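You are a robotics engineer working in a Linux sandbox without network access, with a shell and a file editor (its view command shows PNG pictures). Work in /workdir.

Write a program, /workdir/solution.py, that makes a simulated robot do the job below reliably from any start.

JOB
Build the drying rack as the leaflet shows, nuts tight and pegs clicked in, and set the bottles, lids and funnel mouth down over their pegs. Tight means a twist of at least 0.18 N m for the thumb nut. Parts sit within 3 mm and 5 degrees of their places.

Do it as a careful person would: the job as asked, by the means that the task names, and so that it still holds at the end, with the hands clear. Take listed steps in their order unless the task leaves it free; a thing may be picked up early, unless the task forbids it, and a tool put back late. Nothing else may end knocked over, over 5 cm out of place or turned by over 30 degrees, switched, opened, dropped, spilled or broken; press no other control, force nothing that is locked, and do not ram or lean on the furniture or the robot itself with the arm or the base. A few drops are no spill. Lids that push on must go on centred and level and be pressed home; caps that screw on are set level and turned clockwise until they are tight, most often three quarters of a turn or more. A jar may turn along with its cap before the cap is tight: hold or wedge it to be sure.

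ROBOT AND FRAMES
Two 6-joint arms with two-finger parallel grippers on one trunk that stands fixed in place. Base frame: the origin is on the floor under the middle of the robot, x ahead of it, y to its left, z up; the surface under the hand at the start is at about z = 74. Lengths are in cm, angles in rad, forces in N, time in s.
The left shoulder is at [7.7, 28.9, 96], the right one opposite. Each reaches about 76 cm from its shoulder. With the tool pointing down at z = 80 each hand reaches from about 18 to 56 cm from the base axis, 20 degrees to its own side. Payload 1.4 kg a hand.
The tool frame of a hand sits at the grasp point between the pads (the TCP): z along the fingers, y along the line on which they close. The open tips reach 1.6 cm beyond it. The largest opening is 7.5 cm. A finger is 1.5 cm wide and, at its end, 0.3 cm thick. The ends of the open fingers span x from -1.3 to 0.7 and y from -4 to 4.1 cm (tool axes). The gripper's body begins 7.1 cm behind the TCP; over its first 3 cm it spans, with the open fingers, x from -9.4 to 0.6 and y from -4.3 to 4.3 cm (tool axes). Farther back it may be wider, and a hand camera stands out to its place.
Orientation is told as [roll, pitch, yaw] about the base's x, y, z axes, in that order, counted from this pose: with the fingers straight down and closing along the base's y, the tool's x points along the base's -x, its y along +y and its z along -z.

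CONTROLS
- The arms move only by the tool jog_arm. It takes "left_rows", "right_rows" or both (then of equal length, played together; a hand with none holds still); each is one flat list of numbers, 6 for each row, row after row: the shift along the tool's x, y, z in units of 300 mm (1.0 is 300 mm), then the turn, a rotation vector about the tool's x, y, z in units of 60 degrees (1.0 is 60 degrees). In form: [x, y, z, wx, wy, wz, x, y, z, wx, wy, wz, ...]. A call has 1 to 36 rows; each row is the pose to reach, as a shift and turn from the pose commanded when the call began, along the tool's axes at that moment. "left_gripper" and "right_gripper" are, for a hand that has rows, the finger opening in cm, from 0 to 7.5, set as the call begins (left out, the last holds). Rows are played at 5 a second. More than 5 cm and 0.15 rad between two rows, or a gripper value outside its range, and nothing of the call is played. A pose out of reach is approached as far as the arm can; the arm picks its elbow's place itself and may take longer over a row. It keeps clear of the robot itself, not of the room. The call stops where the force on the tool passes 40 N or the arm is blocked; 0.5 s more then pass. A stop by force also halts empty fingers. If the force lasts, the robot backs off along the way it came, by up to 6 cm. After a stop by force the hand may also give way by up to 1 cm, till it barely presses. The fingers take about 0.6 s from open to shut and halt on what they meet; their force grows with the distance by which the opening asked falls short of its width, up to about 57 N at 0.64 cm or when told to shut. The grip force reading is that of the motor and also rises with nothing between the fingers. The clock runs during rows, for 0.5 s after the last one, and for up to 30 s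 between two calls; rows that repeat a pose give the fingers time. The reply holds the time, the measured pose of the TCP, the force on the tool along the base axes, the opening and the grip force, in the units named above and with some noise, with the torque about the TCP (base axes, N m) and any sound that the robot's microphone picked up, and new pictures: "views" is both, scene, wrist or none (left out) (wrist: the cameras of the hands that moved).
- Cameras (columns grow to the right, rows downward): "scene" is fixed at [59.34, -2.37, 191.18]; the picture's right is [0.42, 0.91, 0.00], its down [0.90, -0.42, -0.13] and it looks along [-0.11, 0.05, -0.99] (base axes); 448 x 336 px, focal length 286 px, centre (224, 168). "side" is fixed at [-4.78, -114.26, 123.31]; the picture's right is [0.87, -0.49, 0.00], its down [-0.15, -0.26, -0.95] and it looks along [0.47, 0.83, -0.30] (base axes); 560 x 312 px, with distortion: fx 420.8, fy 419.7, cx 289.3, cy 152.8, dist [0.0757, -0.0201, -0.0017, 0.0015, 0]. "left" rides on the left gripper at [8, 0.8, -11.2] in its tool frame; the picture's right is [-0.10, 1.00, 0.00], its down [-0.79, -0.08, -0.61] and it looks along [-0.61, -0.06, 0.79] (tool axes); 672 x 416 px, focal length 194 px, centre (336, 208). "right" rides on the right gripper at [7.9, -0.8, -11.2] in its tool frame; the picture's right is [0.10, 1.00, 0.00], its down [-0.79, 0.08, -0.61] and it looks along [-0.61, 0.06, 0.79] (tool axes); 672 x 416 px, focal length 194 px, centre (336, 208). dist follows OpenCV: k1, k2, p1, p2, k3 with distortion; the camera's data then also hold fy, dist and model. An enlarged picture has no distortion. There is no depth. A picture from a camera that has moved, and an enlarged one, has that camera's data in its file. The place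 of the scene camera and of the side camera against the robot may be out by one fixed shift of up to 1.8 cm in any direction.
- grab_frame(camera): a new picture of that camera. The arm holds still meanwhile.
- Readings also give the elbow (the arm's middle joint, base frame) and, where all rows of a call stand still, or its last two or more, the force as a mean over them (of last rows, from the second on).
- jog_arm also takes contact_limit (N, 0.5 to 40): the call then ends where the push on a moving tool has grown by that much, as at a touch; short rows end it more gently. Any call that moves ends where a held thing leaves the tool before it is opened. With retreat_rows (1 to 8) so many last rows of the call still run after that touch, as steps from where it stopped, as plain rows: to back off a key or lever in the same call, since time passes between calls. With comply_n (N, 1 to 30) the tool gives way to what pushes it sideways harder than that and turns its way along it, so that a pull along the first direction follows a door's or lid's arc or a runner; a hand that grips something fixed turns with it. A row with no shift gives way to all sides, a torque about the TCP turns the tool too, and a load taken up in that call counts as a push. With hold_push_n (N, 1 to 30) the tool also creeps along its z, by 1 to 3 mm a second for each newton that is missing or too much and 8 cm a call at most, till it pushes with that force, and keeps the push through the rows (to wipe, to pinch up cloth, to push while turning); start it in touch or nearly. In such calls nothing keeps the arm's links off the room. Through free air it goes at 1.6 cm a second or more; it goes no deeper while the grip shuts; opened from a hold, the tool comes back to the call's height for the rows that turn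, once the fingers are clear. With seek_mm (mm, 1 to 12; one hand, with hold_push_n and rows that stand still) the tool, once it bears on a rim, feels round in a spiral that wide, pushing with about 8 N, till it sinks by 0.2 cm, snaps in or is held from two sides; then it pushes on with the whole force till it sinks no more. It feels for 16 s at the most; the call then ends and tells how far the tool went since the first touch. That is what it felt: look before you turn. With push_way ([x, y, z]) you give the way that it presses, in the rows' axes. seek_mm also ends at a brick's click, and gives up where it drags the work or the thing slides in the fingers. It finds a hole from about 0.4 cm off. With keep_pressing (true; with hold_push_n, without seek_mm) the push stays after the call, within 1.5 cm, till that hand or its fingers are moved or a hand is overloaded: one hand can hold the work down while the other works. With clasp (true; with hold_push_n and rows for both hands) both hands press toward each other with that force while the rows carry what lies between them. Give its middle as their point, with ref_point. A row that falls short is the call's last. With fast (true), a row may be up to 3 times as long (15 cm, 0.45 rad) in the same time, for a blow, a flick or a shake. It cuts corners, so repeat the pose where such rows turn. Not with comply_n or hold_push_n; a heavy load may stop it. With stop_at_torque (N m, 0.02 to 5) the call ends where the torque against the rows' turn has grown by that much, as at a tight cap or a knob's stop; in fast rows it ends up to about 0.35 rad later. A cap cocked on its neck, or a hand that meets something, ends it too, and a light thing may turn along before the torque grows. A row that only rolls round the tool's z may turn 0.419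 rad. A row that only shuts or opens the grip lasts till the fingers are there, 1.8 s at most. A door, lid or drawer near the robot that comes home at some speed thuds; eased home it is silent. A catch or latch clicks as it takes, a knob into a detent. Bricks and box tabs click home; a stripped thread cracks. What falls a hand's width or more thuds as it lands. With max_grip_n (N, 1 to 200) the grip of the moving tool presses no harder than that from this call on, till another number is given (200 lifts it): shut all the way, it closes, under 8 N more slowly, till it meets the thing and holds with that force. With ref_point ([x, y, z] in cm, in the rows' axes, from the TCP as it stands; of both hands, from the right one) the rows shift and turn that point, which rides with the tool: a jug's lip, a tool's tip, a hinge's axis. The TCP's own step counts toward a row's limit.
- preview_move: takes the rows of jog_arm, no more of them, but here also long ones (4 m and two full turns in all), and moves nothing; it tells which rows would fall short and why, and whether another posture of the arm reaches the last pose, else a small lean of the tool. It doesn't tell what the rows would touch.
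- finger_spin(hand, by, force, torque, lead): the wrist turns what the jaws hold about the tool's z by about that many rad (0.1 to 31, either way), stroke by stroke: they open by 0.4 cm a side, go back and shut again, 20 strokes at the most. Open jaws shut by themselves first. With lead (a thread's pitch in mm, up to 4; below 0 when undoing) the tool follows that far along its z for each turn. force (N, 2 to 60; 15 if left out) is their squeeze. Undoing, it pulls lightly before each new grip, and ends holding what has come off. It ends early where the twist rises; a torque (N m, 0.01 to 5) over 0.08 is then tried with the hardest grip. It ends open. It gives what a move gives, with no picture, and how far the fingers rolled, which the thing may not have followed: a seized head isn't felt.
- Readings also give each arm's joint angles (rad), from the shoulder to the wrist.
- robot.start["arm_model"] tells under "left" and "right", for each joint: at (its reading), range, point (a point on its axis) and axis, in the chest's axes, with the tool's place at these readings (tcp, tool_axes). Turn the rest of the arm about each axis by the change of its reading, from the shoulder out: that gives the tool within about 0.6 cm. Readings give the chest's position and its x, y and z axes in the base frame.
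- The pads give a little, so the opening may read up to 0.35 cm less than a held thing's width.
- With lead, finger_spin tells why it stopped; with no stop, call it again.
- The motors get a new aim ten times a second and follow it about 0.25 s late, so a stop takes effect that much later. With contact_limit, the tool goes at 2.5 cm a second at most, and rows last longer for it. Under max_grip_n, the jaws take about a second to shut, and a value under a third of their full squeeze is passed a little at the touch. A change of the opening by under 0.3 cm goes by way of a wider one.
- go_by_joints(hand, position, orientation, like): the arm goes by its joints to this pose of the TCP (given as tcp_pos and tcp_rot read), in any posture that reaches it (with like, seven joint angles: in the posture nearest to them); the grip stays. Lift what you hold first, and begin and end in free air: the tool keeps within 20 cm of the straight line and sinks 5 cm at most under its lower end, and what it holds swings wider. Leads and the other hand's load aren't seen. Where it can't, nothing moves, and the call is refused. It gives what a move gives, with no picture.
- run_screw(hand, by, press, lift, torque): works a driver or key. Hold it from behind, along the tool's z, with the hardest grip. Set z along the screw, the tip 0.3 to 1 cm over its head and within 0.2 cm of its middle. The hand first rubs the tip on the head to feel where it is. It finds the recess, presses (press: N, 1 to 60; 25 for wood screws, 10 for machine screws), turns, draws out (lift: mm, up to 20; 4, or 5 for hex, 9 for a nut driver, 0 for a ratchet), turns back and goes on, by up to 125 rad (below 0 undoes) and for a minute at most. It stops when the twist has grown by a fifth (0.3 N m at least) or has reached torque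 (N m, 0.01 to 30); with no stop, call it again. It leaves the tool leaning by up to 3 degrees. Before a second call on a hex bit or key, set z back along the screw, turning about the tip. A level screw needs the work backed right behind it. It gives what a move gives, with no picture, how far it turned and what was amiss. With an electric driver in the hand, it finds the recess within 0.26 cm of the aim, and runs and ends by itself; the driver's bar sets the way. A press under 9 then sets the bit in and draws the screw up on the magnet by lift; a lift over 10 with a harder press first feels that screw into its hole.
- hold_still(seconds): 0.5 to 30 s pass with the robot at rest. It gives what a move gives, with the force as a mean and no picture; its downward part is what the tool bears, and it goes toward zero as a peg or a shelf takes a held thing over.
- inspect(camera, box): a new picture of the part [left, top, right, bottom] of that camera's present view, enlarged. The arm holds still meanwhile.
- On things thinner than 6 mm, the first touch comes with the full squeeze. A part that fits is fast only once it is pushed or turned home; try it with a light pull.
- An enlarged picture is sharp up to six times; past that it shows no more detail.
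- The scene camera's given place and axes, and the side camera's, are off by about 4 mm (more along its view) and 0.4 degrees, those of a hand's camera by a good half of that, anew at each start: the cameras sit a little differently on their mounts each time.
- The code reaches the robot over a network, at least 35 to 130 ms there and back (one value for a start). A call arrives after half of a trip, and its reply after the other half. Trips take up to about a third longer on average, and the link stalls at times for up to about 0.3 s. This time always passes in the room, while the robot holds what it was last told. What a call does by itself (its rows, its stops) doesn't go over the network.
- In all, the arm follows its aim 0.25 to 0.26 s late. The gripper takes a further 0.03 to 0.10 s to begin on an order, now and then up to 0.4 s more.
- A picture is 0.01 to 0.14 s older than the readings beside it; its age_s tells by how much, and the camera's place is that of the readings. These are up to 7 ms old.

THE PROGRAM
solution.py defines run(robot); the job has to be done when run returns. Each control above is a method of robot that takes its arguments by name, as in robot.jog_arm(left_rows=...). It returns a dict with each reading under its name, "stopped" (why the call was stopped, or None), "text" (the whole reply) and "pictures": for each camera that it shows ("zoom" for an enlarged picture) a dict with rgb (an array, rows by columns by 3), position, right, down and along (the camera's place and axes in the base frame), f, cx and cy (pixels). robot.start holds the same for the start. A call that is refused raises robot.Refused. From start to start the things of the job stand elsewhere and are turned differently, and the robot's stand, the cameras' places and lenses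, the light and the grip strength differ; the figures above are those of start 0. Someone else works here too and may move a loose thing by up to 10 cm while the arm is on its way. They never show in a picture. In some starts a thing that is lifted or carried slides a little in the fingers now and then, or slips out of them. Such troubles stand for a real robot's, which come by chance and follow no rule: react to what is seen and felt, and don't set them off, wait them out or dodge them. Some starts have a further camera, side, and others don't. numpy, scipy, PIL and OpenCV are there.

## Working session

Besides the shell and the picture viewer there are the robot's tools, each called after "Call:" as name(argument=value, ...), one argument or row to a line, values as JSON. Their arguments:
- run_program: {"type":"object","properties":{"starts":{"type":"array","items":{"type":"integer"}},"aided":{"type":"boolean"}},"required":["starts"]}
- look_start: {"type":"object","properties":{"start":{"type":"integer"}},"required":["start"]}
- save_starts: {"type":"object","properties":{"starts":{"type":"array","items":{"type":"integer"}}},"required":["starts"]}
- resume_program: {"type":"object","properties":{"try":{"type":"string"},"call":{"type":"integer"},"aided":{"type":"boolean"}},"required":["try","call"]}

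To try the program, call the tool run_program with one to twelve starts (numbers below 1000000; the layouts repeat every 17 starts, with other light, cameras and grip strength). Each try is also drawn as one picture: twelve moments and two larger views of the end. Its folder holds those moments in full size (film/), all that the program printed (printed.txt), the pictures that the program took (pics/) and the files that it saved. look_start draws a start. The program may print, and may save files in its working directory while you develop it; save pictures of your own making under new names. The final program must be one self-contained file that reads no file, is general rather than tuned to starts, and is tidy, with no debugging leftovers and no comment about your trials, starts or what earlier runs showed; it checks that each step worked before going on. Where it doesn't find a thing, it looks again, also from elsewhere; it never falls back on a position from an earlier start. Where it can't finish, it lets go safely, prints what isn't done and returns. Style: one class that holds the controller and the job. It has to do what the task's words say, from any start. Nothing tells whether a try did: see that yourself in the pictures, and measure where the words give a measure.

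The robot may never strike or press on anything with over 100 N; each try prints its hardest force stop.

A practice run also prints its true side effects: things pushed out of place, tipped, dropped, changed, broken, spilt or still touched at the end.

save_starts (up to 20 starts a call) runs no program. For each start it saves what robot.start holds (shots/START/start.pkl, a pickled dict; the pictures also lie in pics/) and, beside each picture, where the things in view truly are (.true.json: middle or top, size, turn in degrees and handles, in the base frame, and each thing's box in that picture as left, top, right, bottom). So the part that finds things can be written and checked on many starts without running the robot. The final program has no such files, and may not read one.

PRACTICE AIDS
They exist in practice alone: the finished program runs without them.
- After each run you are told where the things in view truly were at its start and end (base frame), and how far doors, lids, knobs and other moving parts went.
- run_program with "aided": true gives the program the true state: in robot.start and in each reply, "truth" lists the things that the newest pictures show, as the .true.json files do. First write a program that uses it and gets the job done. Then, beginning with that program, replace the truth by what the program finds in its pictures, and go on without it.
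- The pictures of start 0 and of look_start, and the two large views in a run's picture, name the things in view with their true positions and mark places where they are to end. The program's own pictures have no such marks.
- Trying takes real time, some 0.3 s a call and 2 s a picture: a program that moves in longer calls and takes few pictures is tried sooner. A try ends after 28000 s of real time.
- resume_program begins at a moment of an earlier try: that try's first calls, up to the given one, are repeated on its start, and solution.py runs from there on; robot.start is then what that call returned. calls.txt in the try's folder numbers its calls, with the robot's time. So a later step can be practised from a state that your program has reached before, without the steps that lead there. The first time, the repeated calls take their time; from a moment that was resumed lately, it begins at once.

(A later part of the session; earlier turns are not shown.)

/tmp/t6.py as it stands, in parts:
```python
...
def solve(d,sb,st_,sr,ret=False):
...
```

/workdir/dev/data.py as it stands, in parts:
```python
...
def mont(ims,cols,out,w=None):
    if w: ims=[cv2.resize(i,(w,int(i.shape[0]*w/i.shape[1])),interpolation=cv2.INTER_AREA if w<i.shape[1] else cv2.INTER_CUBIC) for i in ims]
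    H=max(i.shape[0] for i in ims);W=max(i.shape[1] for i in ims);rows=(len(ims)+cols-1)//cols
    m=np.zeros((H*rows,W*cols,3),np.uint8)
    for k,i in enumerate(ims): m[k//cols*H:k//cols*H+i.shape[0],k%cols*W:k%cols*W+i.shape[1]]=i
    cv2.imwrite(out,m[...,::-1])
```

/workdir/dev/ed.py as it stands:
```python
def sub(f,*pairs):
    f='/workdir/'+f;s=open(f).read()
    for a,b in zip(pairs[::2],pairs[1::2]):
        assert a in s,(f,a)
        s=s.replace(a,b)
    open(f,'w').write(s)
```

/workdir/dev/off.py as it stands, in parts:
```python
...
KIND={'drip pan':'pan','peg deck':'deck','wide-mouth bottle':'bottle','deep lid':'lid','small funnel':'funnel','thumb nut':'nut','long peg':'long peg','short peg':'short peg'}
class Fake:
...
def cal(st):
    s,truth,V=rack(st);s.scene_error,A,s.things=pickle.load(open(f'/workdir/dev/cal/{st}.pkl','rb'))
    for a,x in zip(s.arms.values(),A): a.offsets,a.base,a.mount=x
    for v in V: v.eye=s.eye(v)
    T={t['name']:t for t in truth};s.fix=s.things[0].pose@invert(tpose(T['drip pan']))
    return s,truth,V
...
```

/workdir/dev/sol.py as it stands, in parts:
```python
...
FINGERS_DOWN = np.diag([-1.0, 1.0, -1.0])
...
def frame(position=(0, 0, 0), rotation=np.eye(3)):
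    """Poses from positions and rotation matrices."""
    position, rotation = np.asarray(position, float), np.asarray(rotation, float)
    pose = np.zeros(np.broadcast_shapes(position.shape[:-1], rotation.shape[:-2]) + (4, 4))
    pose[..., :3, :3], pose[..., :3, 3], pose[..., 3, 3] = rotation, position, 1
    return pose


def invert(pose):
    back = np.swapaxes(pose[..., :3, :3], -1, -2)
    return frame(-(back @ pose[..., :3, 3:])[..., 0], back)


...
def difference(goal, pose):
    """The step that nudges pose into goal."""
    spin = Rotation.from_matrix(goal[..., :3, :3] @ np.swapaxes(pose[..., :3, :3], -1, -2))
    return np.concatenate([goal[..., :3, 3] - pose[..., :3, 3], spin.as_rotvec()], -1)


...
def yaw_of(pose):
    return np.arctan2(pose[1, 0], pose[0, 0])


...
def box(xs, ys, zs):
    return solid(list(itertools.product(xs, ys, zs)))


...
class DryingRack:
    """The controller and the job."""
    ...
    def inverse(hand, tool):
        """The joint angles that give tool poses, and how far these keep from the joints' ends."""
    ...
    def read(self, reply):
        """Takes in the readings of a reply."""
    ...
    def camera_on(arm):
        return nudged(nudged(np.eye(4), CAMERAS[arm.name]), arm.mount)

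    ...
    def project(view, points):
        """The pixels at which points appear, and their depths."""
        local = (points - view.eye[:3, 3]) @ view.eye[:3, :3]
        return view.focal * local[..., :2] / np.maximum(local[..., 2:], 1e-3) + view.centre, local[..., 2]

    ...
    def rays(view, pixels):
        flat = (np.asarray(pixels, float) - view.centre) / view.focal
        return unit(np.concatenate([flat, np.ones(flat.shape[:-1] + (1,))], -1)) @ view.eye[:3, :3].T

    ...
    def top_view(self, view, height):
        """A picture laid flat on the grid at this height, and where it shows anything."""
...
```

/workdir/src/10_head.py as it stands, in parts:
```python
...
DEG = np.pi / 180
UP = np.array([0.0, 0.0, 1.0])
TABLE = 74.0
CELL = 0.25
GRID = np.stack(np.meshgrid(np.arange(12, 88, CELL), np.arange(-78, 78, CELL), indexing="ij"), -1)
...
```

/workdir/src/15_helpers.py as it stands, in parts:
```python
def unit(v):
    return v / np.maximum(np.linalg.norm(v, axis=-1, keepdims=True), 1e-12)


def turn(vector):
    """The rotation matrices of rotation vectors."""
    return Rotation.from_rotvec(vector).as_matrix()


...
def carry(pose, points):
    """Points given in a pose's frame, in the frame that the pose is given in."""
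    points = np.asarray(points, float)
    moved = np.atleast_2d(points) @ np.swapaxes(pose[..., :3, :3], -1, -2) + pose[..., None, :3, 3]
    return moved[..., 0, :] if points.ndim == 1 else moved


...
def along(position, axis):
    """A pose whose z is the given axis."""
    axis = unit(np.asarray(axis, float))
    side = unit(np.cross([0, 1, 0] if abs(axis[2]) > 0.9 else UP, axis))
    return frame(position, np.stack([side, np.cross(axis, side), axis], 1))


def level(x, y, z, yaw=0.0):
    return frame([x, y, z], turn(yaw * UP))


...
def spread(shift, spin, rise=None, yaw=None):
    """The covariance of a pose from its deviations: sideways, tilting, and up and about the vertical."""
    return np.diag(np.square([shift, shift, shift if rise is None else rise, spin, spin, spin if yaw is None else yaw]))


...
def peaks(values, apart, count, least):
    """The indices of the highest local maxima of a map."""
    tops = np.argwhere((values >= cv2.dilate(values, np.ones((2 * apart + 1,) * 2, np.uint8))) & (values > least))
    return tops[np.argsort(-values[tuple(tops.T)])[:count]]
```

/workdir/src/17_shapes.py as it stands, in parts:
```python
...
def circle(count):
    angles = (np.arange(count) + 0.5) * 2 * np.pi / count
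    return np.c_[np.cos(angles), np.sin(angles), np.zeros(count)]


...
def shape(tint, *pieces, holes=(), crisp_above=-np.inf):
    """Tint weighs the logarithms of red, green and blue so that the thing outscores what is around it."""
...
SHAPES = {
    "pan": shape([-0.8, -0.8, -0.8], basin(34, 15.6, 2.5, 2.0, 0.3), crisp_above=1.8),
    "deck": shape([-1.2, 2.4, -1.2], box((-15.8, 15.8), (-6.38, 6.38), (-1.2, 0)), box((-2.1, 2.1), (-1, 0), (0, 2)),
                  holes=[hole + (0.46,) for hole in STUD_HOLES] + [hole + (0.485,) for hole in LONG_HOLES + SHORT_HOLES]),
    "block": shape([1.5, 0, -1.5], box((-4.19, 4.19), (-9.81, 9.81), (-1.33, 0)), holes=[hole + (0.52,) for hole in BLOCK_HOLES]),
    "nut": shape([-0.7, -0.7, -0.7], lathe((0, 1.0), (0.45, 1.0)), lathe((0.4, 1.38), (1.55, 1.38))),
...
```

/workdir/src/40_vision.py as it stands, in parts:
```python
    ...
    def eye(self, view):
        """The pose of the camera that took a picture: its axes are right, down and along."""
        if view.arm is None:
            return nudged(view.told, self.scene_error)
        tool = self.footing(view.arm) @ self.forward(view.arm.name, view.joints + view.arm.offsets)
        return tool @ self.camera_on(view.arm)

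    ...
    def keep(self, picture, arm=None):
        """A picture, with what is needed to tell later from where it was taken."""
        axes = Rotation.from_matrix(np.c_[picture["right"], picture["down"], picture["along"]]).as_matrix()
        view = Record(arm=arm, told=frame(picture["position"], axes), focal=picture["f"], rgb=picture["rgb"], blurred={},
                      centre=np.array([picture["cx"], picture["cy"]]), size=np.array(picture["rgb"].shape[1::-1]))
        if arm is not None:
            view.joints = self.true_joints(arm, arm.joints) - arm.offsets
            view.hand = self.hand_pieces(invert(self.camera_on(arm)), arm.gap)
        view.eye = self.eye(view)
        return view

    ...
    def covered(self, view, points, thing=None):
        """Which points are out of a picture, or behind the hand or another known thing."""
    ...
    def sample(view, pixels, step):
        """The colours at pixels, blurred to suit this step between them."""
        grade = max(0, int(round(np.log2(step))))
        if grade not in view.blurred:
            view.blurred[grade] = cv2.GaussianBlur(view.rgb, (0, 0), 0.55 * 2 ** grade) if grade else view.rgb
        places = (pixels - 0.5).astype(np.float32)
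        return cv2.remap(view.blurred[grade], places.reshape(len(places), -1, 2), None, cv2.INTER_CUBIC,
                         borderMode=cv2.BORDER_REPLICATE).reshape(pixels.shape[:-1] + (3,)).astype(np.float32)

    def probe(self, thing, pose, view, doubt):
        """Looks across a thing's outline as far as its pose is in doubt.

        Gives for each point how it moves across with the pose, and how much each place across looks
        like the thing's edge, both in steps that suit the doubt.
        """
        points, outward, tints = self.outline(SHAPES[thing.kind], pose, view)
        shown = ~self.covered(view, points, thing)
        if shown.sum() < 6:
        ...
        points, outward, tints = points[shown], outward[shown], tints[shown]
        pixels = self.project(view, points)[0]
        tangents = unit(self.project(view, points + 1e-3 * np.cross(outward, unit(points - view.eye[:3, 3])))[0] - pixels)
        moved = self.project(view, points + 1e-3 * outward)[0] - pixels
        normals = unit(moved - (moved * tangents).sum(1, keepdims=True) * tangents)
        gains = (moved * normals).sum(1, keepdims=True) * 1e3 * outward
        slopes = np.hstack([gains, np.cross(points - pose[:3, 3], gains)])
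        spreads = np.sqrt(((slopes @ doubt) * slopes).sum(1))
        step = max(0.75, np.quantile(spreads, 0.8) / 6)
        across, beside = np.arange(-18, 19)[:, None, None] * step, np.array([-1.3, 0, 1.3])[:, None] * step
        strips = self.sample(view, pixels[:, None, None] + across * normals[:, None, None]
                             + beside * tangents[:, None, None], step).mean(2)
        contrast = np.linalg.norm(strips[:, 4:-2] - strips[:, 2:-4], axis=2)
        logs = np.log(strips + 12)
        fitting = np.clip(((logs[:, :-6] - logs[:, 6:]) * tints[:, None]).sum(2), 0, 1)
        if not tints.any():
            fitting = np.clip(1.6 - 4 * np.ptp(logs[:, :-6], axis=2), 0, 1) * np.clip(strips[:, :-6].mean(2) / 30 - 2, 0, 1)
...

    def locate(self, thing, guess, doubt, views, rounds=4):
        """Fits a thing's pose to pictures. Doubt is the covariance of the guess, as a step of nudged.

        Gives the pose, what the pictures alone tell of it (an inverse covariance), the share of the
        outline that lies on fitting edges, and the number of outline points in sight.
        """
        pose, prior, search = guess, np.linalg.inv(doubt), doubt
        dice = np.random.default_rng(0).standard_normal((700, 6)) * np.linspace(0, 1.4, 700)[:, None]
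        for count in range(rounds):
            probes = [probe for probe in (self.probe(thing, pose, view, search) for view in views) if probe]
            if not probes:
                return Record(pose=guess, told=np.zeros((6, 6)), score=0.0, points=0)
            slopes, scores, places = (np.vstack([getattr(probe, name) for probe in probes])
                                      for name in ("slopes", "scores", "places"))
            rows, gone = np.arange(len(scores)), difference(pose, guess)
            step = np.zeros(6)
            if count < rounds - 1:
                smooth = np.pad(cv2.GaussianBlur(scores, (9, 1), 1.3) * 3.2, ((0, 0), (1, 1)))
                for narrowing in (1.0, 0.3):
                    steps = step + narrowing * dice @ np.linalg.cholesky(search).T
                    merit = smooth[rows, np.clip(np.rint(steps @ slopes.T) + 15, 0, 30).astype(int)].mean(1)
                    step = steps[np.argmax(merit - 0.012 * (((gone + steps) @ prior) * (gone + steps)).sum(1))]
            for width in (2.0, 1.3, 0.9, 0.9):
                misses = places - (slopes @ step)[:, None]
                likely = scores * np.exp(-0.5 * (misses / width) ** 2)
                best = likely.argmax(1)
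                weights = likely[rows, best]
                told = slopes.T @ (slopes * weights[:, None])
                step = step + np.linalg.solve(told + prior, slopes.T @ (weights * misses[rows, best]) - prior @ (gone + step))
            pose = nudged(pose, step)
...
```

View /tmp/a.png

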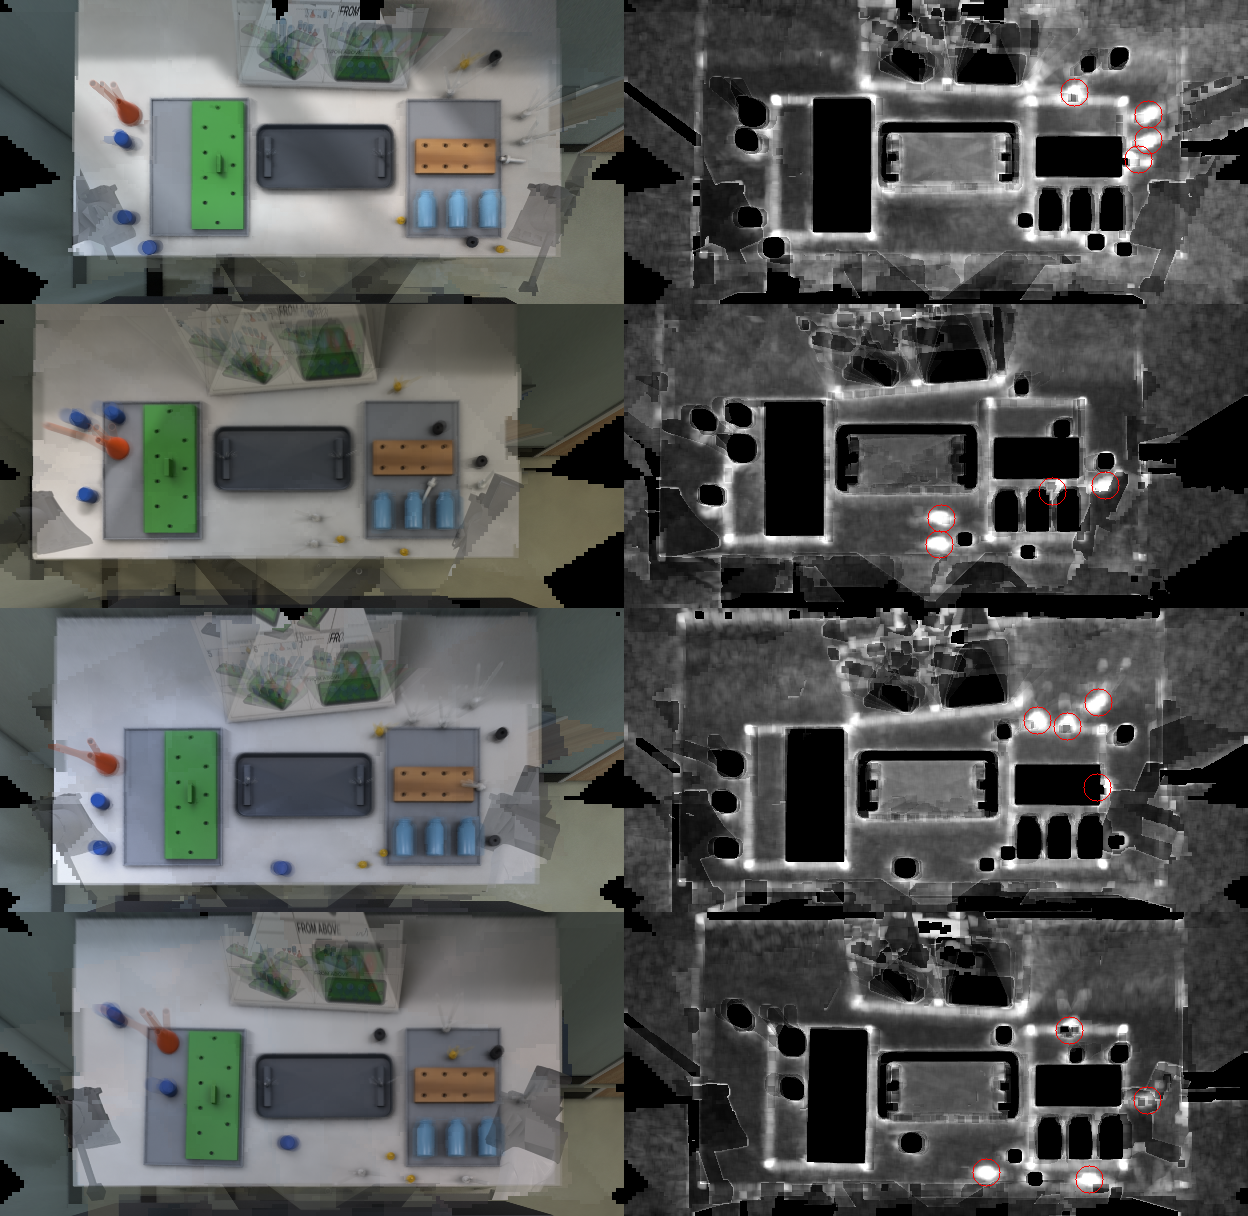

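```bash
cd /workdir; cat > /tmp/e.py <<'E'
from ed import sub
s=open('/workdir/src/40_vision.py').read()
a=s.index('        grade = max(0');b=s.index('    def probe')
s=s[:a]+'''        places = (pixels - 0.5).reshape(len(pixels), -1, 2)
        low = np.clip(places.min((0, 1)) - 2 * step - 2, 0, view.size - 2).astype(int)
        high = np.clip(places.max((0, 1)) + 2 * step + 3, low + 2, view.size).astype(int)
        patch = cv2.GaussianBlur(view.rgb[low[1]:high[1], low[0]:high[0]].astype(np.float32), (0, 0), 0.6 * step)
        colours = cv2.remap(patch, (places - low).astype(np.float32), None, cv2.INTER_CUBIC, None, cv2.BORDER_REPLICATE)
        return np.maximum(colours, 0).reshape(pixels.shape[:-1] + (3,))

'''+s[b:]
open('/workdir/src/40_vision.py','w').write(s)
sub('src/40_vision.py',' blurred={},','',
"def probe(self, thing, pose, view, doubt):","def probe(self, thing, pose, view, doubt, slack=0.0):",
"step = max(0.75, np.quantile(spreads, 0.8) / 6)","step = max(0.75, np.sort(spreads)[len(spreads) * 4 // 5] / 6, slack * np.linalg.norm(gains, axis=1).mean())",
"def locate(self, thing, guess, doubt, views, rounds=4):","def locate(self, thing, guess, doubt, views, rounds=4, slack=0.025):",
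"self.probe(thing, pose, view, search)","self.probe(thing, pose, view, search, slack)",
"        dice = np.random.default_rng(0).standard_normal((700, 6)) * np.linspace(0, 1.4, 700)[:, None]\n","",
"narrowing * dice @","narrowing * DICE @",
'''                    merit = smooth[rows, np.clip(np.rint(steps @ slopes.T) + 15, 0, 30).astype(int)].mean(1)
''','''                    columns = np.clip(steps @ slopes[few].T + 15.5, 0, 30).astype(int)
                    merit = smooth.take(few * 31 + columns).mean(1)
''','''                for narrowing in''','''                few = rows[::1 + len(rows) // 200]
                for narrowing in''')
sub('src/10_head.py','GRID =','DICE = np.random.default_rng(0).standard_normal((600, 6)) * np.linspace(0, 1.4, 600)[:, None]\nGRID =')
sub('src/15_helpers.py','''    return v / np.maximum(np.linalg.norm(v, axis=-1, keepdims=True), 1e-12)
''','''    return v / np.sqrt((v * v).sum(-1, keepdims=True) + 1e-24)
''')
sub('src/17_shapes.py','STEM = ','''COUNTS = {"funnel": 1, "lid": 3, "bottle": 3, "nut": 2, "short peg": 3, "long peg": 4}
BULGES = {"funnel": 1.0, "lid": 1.3, "bottle": 4.8, "nut": 1.0, "short peg": 1.5, "long peg": 1.5}  # along a part
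STEM = ''')
E
dev/py /tmp/e.py; cat > src/50_find.py <<'E'
    # ------------------------------------------------------------------ finding the loose parts

    def overview(self, views):
        """The mean over pictures, on the grid, of the colours' logarithms and of pale fine detail."""
        logs, detail, count = np.zeros(GRID.shape[:2] + (3,), np.float32), 0.0, 0.0
        for view in views:
            colours, shown = self.top_view(view, TABLE + 1.3)
            flat = cv2.log(colours + 12)
            red, green, blue = cv2.split(flat)
            pale = (np.maximum(np.abs(red - green), np.abs(blue - green)) < 0.25) & (green > 4.1)
            corners = np.sqrt(np.maximum(cv2.cornerMinEigenVal(green, 7, 3), 0))
            detail = detail + shown * corners / (corners + 0.03) * cv2.blur(pale.astype(np.float32), (5, 5))
            logs, count = logs + flat * shown[..., None], count + shown
        logs = (logs + 0.01 * np.median(logs[count > 0] / count[count > 0, None], axis=0)) / (count[..., None] + 0.01)
        return logs.astype(np.float32), detail / (count + 0.4), count

    def seeds(self, kind, overview):
        """The places that look most like a part of this kind, best first."""
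        logs, detail, count = overview
        form = SHAPES[kind]
        if form.tint.any():
            tint = logs @ form.tint.astype(np.float32)
            reach = int(max(form.radius, form.length / 2) / CELL + 5)
            around = cv2.morphologyEx(cv2.blur(tint, (3, 3)), cv2.MORPH_OPEN, np.ones((2 * reach + 1,) * 2, np.uint8))
            evidence = cv2.GaussianBlur(tint - around, (0, 0), 0.6 * max(form.radius, form.length / 3) / CELL) * (count > 0)
        else:
            evidence = cv2.GaussianBlur(detail, (0, 0), 2.0)
        return [GRID[row, column] for row, column in peaks(evidence, 5, 60, 0.25)]

    def taken(self, points, but=None, margin=0.0):
        """Which points lie in a known thing."""
        return self.clearance(np.atleast_2d(points), self.obstacles(but)) < margin

    @staticmethod
    def attitudes(kind, place):
        """The ways in which a part may rest with its bulge over a place, the usual ones first."""
        form, bulge = SHAPES[kind], BULGES[kind]
        axes = np.roll(circle(12), 6, 0) @ turn(-15 * DEG * UP).T
        lying = [(along(np.r_[place, TABLE + 0.4 + form.radius] - bulge * axis, axis), spread(0.6, 0.17, 0.4)) for axis in axes]
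        upright = [(level(*place, TABLE + 0.3), spread(0.6, 0.07, 0.3, 1e-3))]
        upturned = [(along(np.r_[place, TABLE + 0.3 + form.length], -UP), spread(0.6, 0.07, 0.3, 1e-3))]
        return [lying[:1], upright + upturned + lying[1:]] if kind == "bottle" else [upright, lying + upturned]

    def best_views(self, views, point, count):
        """The pictures that show a point sharpest, one from each camera pose."""
        chosen, points = {}, point + 1.2 * circle(6) + 1.2 * UP
        for view in sorted(views, key=lambda view: np.linalg.norm(view.eye[:3, 3] - point) / view.focal):
            place = view.eye[:3, 3].round().tobytes()
            if place not in chosen and len(chosen) < count and self.covered(view, points).mean() < 0.4:
                chosen[place] = view
        return list(chosen.values())

    def try_part(self, thing, guesses, views):
        """The best fit of a part from several guesses with their doubts."""
        if len(guesses) > 2:
            first = [self.locate(thing, pose, doubt, views[:3], 2, 0.07) for pose, doubt in guesses]
            guesses = [(first[index].pose, guesses[index][1]) for index in np.argsort([-self.merit(fit) for fit in first])[:3]]
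        return max((self.locate(thing, pose, doubt, views, 4, 0.07) for pose, doubt in guesses), key=self.merit)

    @staticmethod
    def merit(fit):
        return fit.score * fit.points / (fit.points + 25)

    def find_parts(self, kind, count, views, overview, near=None):
        """Adds up to count parts of a kind to the known things, and gives them."""
        places = [place for place in self.seeds(kind, overview) if near is None or np.linalg.norm(place - near) < 16]
        found, doubtful, looked = [], [], {}
        for stage in (0, 1):
            for index, place in enumerate(places[:24]):
                point = np.r_[place, TABLE + 1.3]
                if len(found) == count or self.taken(point, margin=0.2):
                    continue
                thing = Record(kind=kind, pose=None, state="loose")
                shown = self.best_views(views, point, 5)
                fit = self.try_part(thing, self.attitudes(kind, place)[stage], shown)
                self.log(kind, stage, index, place, fit.pose[:3, 3], fit.pose[:3, 2], len(shown), fit.points, round(self.merit(fit), 2))
                if self.merit(fit) > SURE[kind]:
                    thing.pose = fit.pose
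                    found.append(thing)
                    self.things.append(thing)
        return found

    def obstacles(self, but=None):
        return [(piece, thing.pose) for thing in self.things if thing is not but and thing.pose is not None
                for piece in SHAPES[thing.kind].pieces]

    @staticmethod
    def clearance(points, obstacles, far=3.0):
        """About how far each point keeps from the obstacles, up to far."""
        flat = points.reshape(-1, 3)
        least, low, high = np.full(len(flat), far), flat.min(0), flat.max(0)
        for piece, pose in obstacles:
            middle, reach = pose[:3, :3] @ piece.middle + pose[:3, 3], piece.radius + far
            if (middle > low - reach).all() and (middle < high + reach).all():
                near = np.flatnonzero(((flat - middle) ** 2).sum(1) < reach ** 2)
                local = (flat[near] - pose[:3, 3]) @ pose[:3, :3]
                least[near] = np.minimum(least[near], (local @ piece.planes[:, :3].T + piece.planes[:, 3]).max(1))
        return least.reshape(points.shape[:-1])

    def log(self, *words):
        print(*words)

E
sed -i 's/^STEM = /SURE = {"funnel": 0.4, "lid": 0.4, "bottle": 0.4, "nut": 0.4, "short peg": 0.4, "long peg": 0.3}\nSTEM = /' src/17_shapes.py; dev/build.sh
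cat > /tmp/t9.py <<'E'
from off import *
for st in map(int,sys.argv[1:]):
    s,truth,V=cal(st);t0=time.time();L=[];s.log=lambda *w:L.append(w)
    tiles=[v for v in V if v.tag=='tile'];ov=s.overview(tiles);out=[]
    for k,n in COUNTS.items():
        del L[:];t1=time.time();F=s.find_parts(k,n,V,ov)
        Tk=[carry(s.fix,t['centre']) for t in truth if KIND[t['name']]==k];Tt=[t['tilt'] for t in truth if KIND[t['name']]==k]
        o=[]
        for w in L:
            c=w[4]+w[5]*SHAPES[k].length/2;d=np.linalg.norm(np.array(Tk)-c,axis=1)
            if w[-1]>SURE[k] or d.min()<1.2: o.append(f"{'' if w[-1]>SURE[k] else '?'}{w[1]}.{w[2]}:{w[-1]:.2f}/{d.min():.1f}/{np.degrees(np.arccos(w[5][2]))-Tt[d.argmin()]:.0f}")
        rest=[w[-1] for w in L if w[-1]<=SURE[k]]
        out.append(f"{k}{'' if len(F)==n else ' MISSING'} [{' '.join(o)}] rej{len(rest)}<={max(rest,default=0):.2f}")
    print(st,round(time.time()-t0),'s',' | '.join(out),flush=True)
E
(dev/py /tmp/t9.py 0 1 2 3 5 6 > /tmp/o1 2>&1 &  dev/py /tmp/t9.py 8 10 12 13 15 16 >/tmp/o2 2>&1; wait); cat /tmp/o1 /tmp/o2
```

```text
0 14 s funnel [0.0:0.52/0.4/3] rej0<=0.00 | lid [0.0:0.58/0.2/1 0.1:0.50/0.1/2 0.2:0.52/0.3/1] rej0<=0.00 | bottle [0.4:0.45/0.1/-0 0.5:0.49/0.1/0 0.6:0.55/0.1/-1] rej2<=0.08 | nut [0.3:0.50/0.1/9 0.4:0.57/0.1/4] rej3<=0.07 | short peg [0.2:0.52/47.2/3 0.3:0.60/0.2/1 1.1:0.43/36.9/92] rej14<=0.20 | long peg [0.0:0.58/0.1/1 0.1:0.49/0.2/1 ?0.2:0.28/1.1/2 0.11:0.40/0.2/1 ?1.2:0.24/0.7/176 1.12:0.43/43.8/99] rej31<=0.28
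1 4 s funnel [0.0:0.46/0.4/3] rej0<=0.00 | lid [0.0:0.61/0.1/1 0.1:0.53/0.2/3 0.2:0.49/0.1/1] rej0<=0.00 | bottle [0.2:0.53/0.2/-0 0.3:0.53/0.1/-1 0.4:0.60/0.1/-0] rej0<=0.00 | nut [0.2:0.62/0.2/5 0.4:0.65/0.2/-2] rej2<=0.08 | short peg [0.1:0.54/47.1/7 0.2:0.50/42.1/2 0.3:0.47/0.1/3] rej0<=0.00 | long peg [0.2:0.43/0.2/0 0.5:0.58/0.1/1 0.6:0.48/0.1/0 1.0:0.54/0.2/11] rej16<=0.27
2 5 s funnel [0.0:0.41/0.3/1] rej0<=0.00 | lid [0.0:0.59/0.1/1 0.1:0.51/0.1/2 0.2:0.51/0.2/2] rej0<=0.00 | bottle [0.3:0.52/0.2/0 0.4:0.52/0.1/0 0.5:0.51/0.1/-0] rej0<=0.00 | nut [0.0:0.61/0.2/2 0.2:0.60/0.1/2] rej1<=0.13 | short peg [0.1:0.62/0.1/2 0.2:0.61/16.1/2 0.3:0.51/41.2/3] rej0<=0.00 | long peg [0.1:0.52/0.2/1 0.2:0.50/0.2/0 0.9:0.54/0.1/1 1.0:0.54/0.2/-0] rej21<=0.27
3 3 s funnel [0.0:0.48/0.2/1] rej0<=0.00 | lid [0.0:0.61/0.1/1 0.1:0.54/0.2/0 0.2:0.63/0.2/0] rej0<=0.00 | bottle [0.4:0.59/0.1/-1 0.5:0.62/0.1/0 0.6:0.64/0.2/-0] rej1<=0.05 | nut [0.0:0.61/0.2/6 0.2:0.56/0.2/3] rej0<=0.00 | short peg [0.1:0.64/40.7/2 0.2:0.53/30.6/5 0.3:0.67/0.2/2] rej0<=0.00 | long peg [0.0:0.48/0.2/0 0.2:0.54/0.2/0 0.4:0.56/0.3/0 0.7:0.48/0.1/0] rej4<=0.22
5 9 s funnel [0.0:0.42/0.5/3] rej0<=0.00 | lid [0.0:0.48/0.2/1 0.1:0.53/0.1/3 0.2:0.48/0.3/4] rej0<=0.00 | bottle MISSING [0.4:0.62/0.1/1 ?0.5:0.35/0.7/0 0.6:0.41/0.1/0 ?1.5:0.35/0.2/2] rej20<=0.35 | nut [0.0:0.56/0.1/8 0.2:0.54/0.2/6] rej0<=0.00 | short peg [0.1:0.50/0.1/1 0.2:0.57/19.2/6 0.3:0.51/23.2/6] rej0<=0.00 | long peg [0.0:0.62/0.2/2 0.1:0.63/0.3/1 0.13:0.44/0.5/2 0.14:0.50/0.1/1] rej2<=0.21
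6 4 s funnel [0.0:0.44/0.4/4] rej0<=0.00 | lid [0.0:0.56/0.3/1 0.1:0.50/0.1/2 0.2:0.47/0.1/2] rej0<=0.00 | bottle [0.3:0.58/0.1/-0 0.6:0.60/0.1/-0 0.7:0.68/0.1/-1] rej2<=0.03 | nut [0.1:0.59/0.1/5 0.2:0.55/0.1/-6] rej1<=0.18 | short peg [0.1:0.57/53.2/5 0.2:0.47/0.2/4 0.3:0.58/42.3/3] rej0<=0.00 | long peg [0.0:0.43/0.1/2 0.1:0.55/0.2/1 0.5:0.51/0.1/2 0.9:0.52/0.1/1] rej6<=0.23
8 4 s funnel [0.0:0.44/0.4/3] rej0<=0.00 | lid [0.0:0.65/0.1/1 0.1:0.62/0.2/1 0.2:0.55/0.3/6] rej0<=0.00 | bottle [0.3:0.52/0.0/-0 0.4:0.51/0.1/-0 0.5:0.57/0.1/-0] rej1<=0.02 | nut [0.1:0.69/0.1/3 0.3:0.59/0.2/4] rej2<=0.15 | short peg [0.1:0.60/36.4/-87 0.2:0.63/11.9/-89 ?0.3:0.23/0.7/-86 1.3:0.41/0.2/0] rej9<=0.23 | long peg [0.0:0.55/0.2/2 0.1:0.56/0.1/1 0.3:0.63/0.3/2 0.5:0.60/0.1/1] rej2<=0.13
10 3 s funnel [0.0:0.41/0.3/2] rej0<=0.00 | lid [0.0:0.61/0.2/0 0.1:0.62/0.1/1 0.2:0.51/0.2/2] rej0<=0.00 | bottle [0.2:0.51/0.2/0 0.3:0.49/0.1/0 0.4:0.56/0.1/-0] rej0<=0.00 | nut [0.2:0.63/0.1/3 0.5:0.62/0.1/5] rej4<=0.13 | short peg [0.1:0.62/0.3/2 0.2:0.60/25.5/3 0.3:0.57/42.8/1] rej0<=0.00 | long peg [0.0:0.32/2.9/-88 0.1:0.51/0.1/1 0.2:0.59/0.2/1 0.10:0.51/0.2/2] rej6<=0.21
12 5 s funnel [0.0:0.47/0.2/2] rej0<=0.00 | lid [0.0:0.63/0.2/2 0.1:0.45/0.2/3 0.2:0.50/0.2/2] rej0<=0.00 | bottle [0.2:0.56/0.1/-1 0.3:0.56/0.1/0 0.4:0.58/0.1/-0] rej0<=0.00 | nut [0.0:0.52/0.1/3 0.13:0.49/0.1/1] rej9<=0.18 | short peg [0.1:0.52/0.3/3 0.2:0.63/30.3/0 0.3:0.57/33.4/1] rej0<=0.00 | long peg [0.0:0.34/0.6/2 0.2:0.39/0.1/2 0.8:0.42/0.4/1 1.1:0.62/0.2/-2] rej15<=0.27
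13 12 s funnel [0.0:0.45/0.2/2] rej0<=0.00 | lid [0.0:0.43/0.2/2 0.1:0.56/0.2/1 0.2:0.52/0.2/2] rej0<=0.00 | bottle [0.1:0.48/0.1/0 0.2:0.52/0.1/-1 0.4:0.48/0.2/1] rej0<=0.00 | nut [0.0:0.54/0.2/7 0.1:0.58/0.2/4] rej0<=0.00 | short peg [0.1:0.54/0.1/4 0.2:0.59/29.2/3 0.3:0.55/32.2/2] rej0<=0.00 | long peg [0.0:0.38/0.2/1 0.1:0.43/0.2/1 0.3:0.56/0.2/3 1.16:0.44/43.2/91] rej28<=0.27
15 5 s funnel [0.0:0.57/0.4/2] rej0<=0.00 | lid [0.0:0.61/0.1/2 0.1:0.45/0.1/0 0.2:0.44/0.1/5] rej0<=0.00 | bottle [?0.3:0.39/0.2/0 ?0.5:0.40/0.1/1 0.6:0.47/0.1/-1 1.3:0.42/0.1/0] rej18<=0.40 | nut [0.1:0.52/0.3/10 0.2:0.60/0.3/6] rej1<=0.10 | short peg [0.1:0.50/0.1/3 0.2:0.47/36.5/4 0.3:0.48/21.1/3] rej0<=0.00 | long peg [0.0:0.52/0.2/1 0.1:0.63/0.2/0 0.2:0.50/0.2/1 0.5:0.62/0.1/1] rej2<=0.23
16 2 s funnel [0.0:0.49/0.4/4] rej0<=0.00 | lid [0.0:0.60/0.1/1 0.1:0.43/0.2/0 0.2:0.50/0.1/2] rej0<=0.00 | bottle [0.1:0.49/0.1/0 0.2:0.51/0.1/0 0.4:0.53/0.1/-1] rej1<=0.09 | nut [0.1:0.53/0.3/4 0.2:0.43/0.1/1] rej1<=0.11 | short peg [0.1:0.62/31.0/4 0.2:0.62/0.2/5 0.3:0.45/47.8/4] rej0<=0.00 | long peg [0.0:0.47/0.2/2 0.1:0.48/0.2/0 0.4:0.47/0.2/1 0.7:0.47/0.3/1] rej3<=0.23
```

```bash
cd /workdir; cat > /tmp/t10.py <<'E'
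from off import *
s=DryingRack(Fake(0));a=s.arms['right'];a.gap=.3
pans=[(38.6,-3),(53.6,7),(48.6,12),(48.6,-8)]
G=np.array([(x,y,76) for x in np.arange(-24,28,4.) for y in np.arange(-58,5,4.) if not(x>17 and y>-18)])
rng=np.random.default_rng(1);C=[]
def cov(c):
    x,y,z,yaw,tilt=c;out=[]
    for px,py in pans:
        for t in range(tilt,50,5):
            g=frame([max(px+x,23),py-y,z],turn(-yaw*DEG*UP)@turn([0,-t*DEG,0])@FINGERS_DOWN);j,room=s.inverse('right',g)
            if room>.08:break
        else: return None
        E=g@s.camera_on(a);v=Record(eye=E,focal=194,centre=np.array([336,208]));P=G+[px,py,0];u,d=s.project(v,P)
        r=np.linalg.norm(P-E[:3,3],axis=1)
        ok=(d>3)&(u[:,1]>22)&(u[:,1]<205)&(u[:,0]>25)&(u[:,0]<647)&~((u[:,1]>175)&(np.abs(u[:,0]-336)<20))
        out.append(ok*np.clip((62-r)/25,0,1))
    return np.concatenate(out)
for c in itertools.product((-26,-19,-12,-5,1),(14,25,36,46),(94,98),(-75,-45,-20,0,20,50),(0,10,25)):
    v=cov(c)
    if v is not None:C.append((c,v))
M=np.array([c[1] for c in C]);print(M.shape)
f=lambda t:np.exp(-1.3*t).mean(-1)
old=[cov(c) for c in ((-14,36,96,15,0),(-3,36,95,0,25),(-6,26,95,-70,15),(-3,14,95,-10,28),(-14,14,96,-30,0),(-10,20,94,50,15))];t=sum(o for o in old if o is not None);print('old',f(t),np.quantile(t,[.01,.05,.2,.5]))
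for trial in range(3):
    sel=list(rng.integers(len(M),size=6))
    for it in range(30):
        k=it%6;sel[k]=np.argmin(f(M[sel[:k]+sel[k+1:]].sum(0)+M)+[9*any(C[i][0][:2]==C[q][0][:2] for q in sel[:k]+sel[k+1:]) for i in range(len(M))])
    t=M[sel].sum(0);print(f(t),np.quantile(t,[.01,.05,.2,.5]),sorted(C[i][0] for i in sel))
# leaflet: top views of scene
ims=[]
for st in (1,2,12,15):
    s,truth,V=cal(st);ims.append(V[21].rgb if st!=2 else V[39].rgb)
    if st==1: pickle.dump(0,open('/tmp/x','wb'))
s,truth,V=cal(1)
data.mont([cv2.resize(V[0].rgb,None,fx=2,fy=2,interpolation=cv2.INTER_CUBIC)[0:416,100:772],V[30].rgb,V[18].rgb,V[33].rgb],2,'/tmp/a.png')
E
dev/py /tmp/t10.py
```

```text
(655, 792)
old 0.0889052725943537 [0.64 0.87 1.5  2.29]
0.04377511048575944 [1.16 1.58 2.   2.86] [(-19, 25, 94, 0, 0), (-12, 14, 94, 50, 25), (-12, 36, 94, -20, 25), (-5, 25, 94, -20, 25), (-5, 36, 94, 50, 25), (1, 36, 94, 0, 25)]
0.04499696190449453 [1.13 1.57 2.   2.83] [(-19, 25, 94, 20, 25), (-19, 36, 94, 0, 10), (-5, 14, 94, -45, 25), (-5, 36, 94, -45, 25), (-5, 46, 94, -75, 0), (1, 25, 94, 20, 25)]
0.04778306329158147 [1.06 1.47 1.95 2.79] [(-19, 25, 94, 20, 25), (-19, 46, 94, -45, 25), (-12, 36, 94, -45, 25), (-5, 14, 94, -75, 10), (-5, 36, 94, 50, 25), (1, 25, 94, -20, 25)]
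```

View /tmp/a.png

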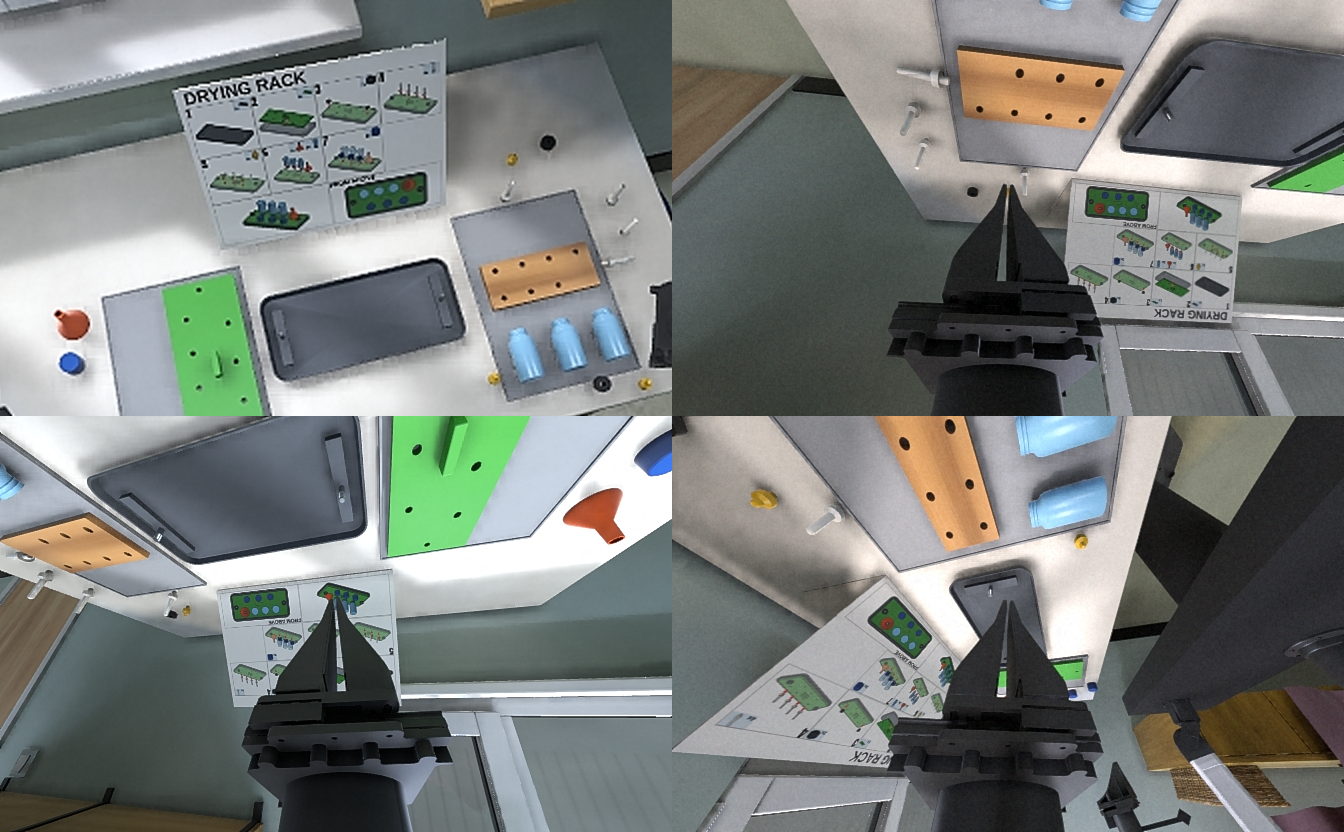

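```bash
cd /workdir; cat > /tmp/t11.py <<'E'
from off import *
s,truth,V=cal(1)
def tri(obs):
    A=0;b=0
    for i,px in obs:
        r=s.rays(V[i],px);M=np.eye(3)-np.outer(r,r);A=A+M;b=b+M@V[i].eye[:3,3]
    return np.linalg.solve(A,b)
S=lambda u,v:((u+100)/2,v/2)
P={'b-':[(30,(400,180)),(18,(218,173)),(33,(216,161))],'b+':[(30,(567,196)),(18,(392,153))],'t+':[(30,(561,323)),(18,(399,290)),(0,S(172,90))],'t-':[(18,(233,290)),(33,(0,334)),(0,S(447,39))],
'pb-':[(30,(414,185)),(18,(229,176)),(33,(216,180))],'pb+':[(30,(478,190)),(18,(290,170)),(33,(260,225))],'pt+':[(30,(476,222)),(18,(290,201)),(33,(242,243))],'pt-':[(30,(412,218)),(18,(231,207)),(33,(194,198))]}
X={k:tri(v) for k,v in P.items()};print(s.things[0].pose[:3,3])
o=(X['b-']+X['b+'])/2;y=X['b+']-X['b-'];F=level(o[0],o[1],74,np.arctan2(y[1],y[0])-np.pi/2);print(F[:3,3],yaw_of(F)*57)
for k,v in X.items():print(k,carry(invert(F),v))
E
dev/py /tmp/t11.py
```

```text
[48.62 -3.23 73.99]
[67.14 -2.62 74.  ] -1.7258405756635815
b- [ -0.   -20.79   0.23]
b+ [-0.   20.79  0.12]
t+ [14.63 20.68 26.71]
t- [ 14.85 -21.44  26.47]
pb- [  0.73 -17.8    1.38]
pb+ [ 0.72 -2.12  1.25]
pt+ [ 3.64 -2.87  7.43]
pt- [  3.33 -18.19   7.56]
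```

```bash
cd /workdir; cat > /tmp/t12.py <<'E'
from fitshape import *
mk=lambda x0,x1,y0,y1,h:shape([-1.5]*3,box((x0,x1),(y0,y1),(0,h)),crisp_above=.3)
IT={'deck':[],'block':[]}
G={'deck':(-17.6,16.6,-7.2,17.2,.9),'block':(-19,15.2,-12.2,12.2,.9)}
for st in (1,3,6,12,13):
    s,truth,V=cal(st)
    for t in s.things[1:]:
        SHAPES['tray']=mk(*G[t.kind]);th=Record(kind='tray',pose=None);p=level(*t.pose[:2,3],74,yaw_of(t.pose))
        W=[v for v in V if v.tag=='tile' and np.linalg.norm(v.eye[:2,3]-p[:2,3])<(35 if v.arm else 99)]
        r=s.locate(th,p,spread(.5,1e-3,1e-3,.01),W,5);print(st,t.kind,round(r.score,2),difference(r.pose,p)[[0,1,5]]*[1,1,57])
        if st in(1,12):IT[t.kind]+=[[s,v,p,spread(.1,.002),th] for v in W]
for k in IT: print(k,fit('tray',mk,G[k],[.5]*4+[.1],IT[k],4,verbose=False))
E
dev/py /tmp/t12.py
```

```text
1 deck 0.58 [ 0.57 -0.31 -0.18]
1 block 0.32 [-0.57 -0.1   0.22]
3 deck 0.54 [ 0.58  0.   -0.01]
3 block 0.37 [-0.72 -0.5   0.02]
6 deck 0.6 [ 0.59 -0.21 -0.03]
6 block 0.36 [-0.68 -0.51  0.02]
12 deck 0.59 [ 0.55 -0.21 -0.08]
12 block 0.33 [-0.73  0.21 -0.14]
13 deck 0.53 [ 0.53 -0.22 -0.01]
13 block 0.34 [-0.33  0.57  0.01]
   sd [0.045 0.052 0.049 0.044 0.058]
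deck [-17.73  17.05  -7.38  17.25   0.9 ]
   sd [0.5   0.055 0.04  0.041 0.06 ]
block [-19.    14.88 -12.04  11.88   0.69]
```

```bash
cd /workdir; cat > /tmp/t13.py <<'E'
from off import *
ims=[]
for st,idx in ((0,0),(6,0),(1,33),(10,15)):
    s,truth,V=cal(st);v=V[idx];k=2 if idx==0 else 1;im=cv2.resize(v.rgb,None,fx=k,fy=k,interpolation=cv2.INTER_CUBIC);im=(255*(im/255)**.6).astype(np.uint8)
    for z,c in ((89.3,(255,0,0)),):
        for x in (-10,0,10,14):
            P=np.c_[np.full(120,x),np.linspace(-60,60,120),np.full(120,z)];u,d=s.project(v,P)
            for q in u[d>2]*k: cv2.circle(im,tuple(q.astype(int)),1,c if x!=10 else (0,255,0),-1)
        for y in (-30,30):
            u,d=s.project(v,circle(30)*5+[6,y,z])
            for q in u[d>2]*k: cv2.circle(im,tuple(q.astype(int)),1,(255,255,0),-1)
    ims.append(im[:520,:760])
data.mont(ims,2,'/tmp/a.png')
E
dev/py /tmp/t13.py
```

```text
(no output)
```

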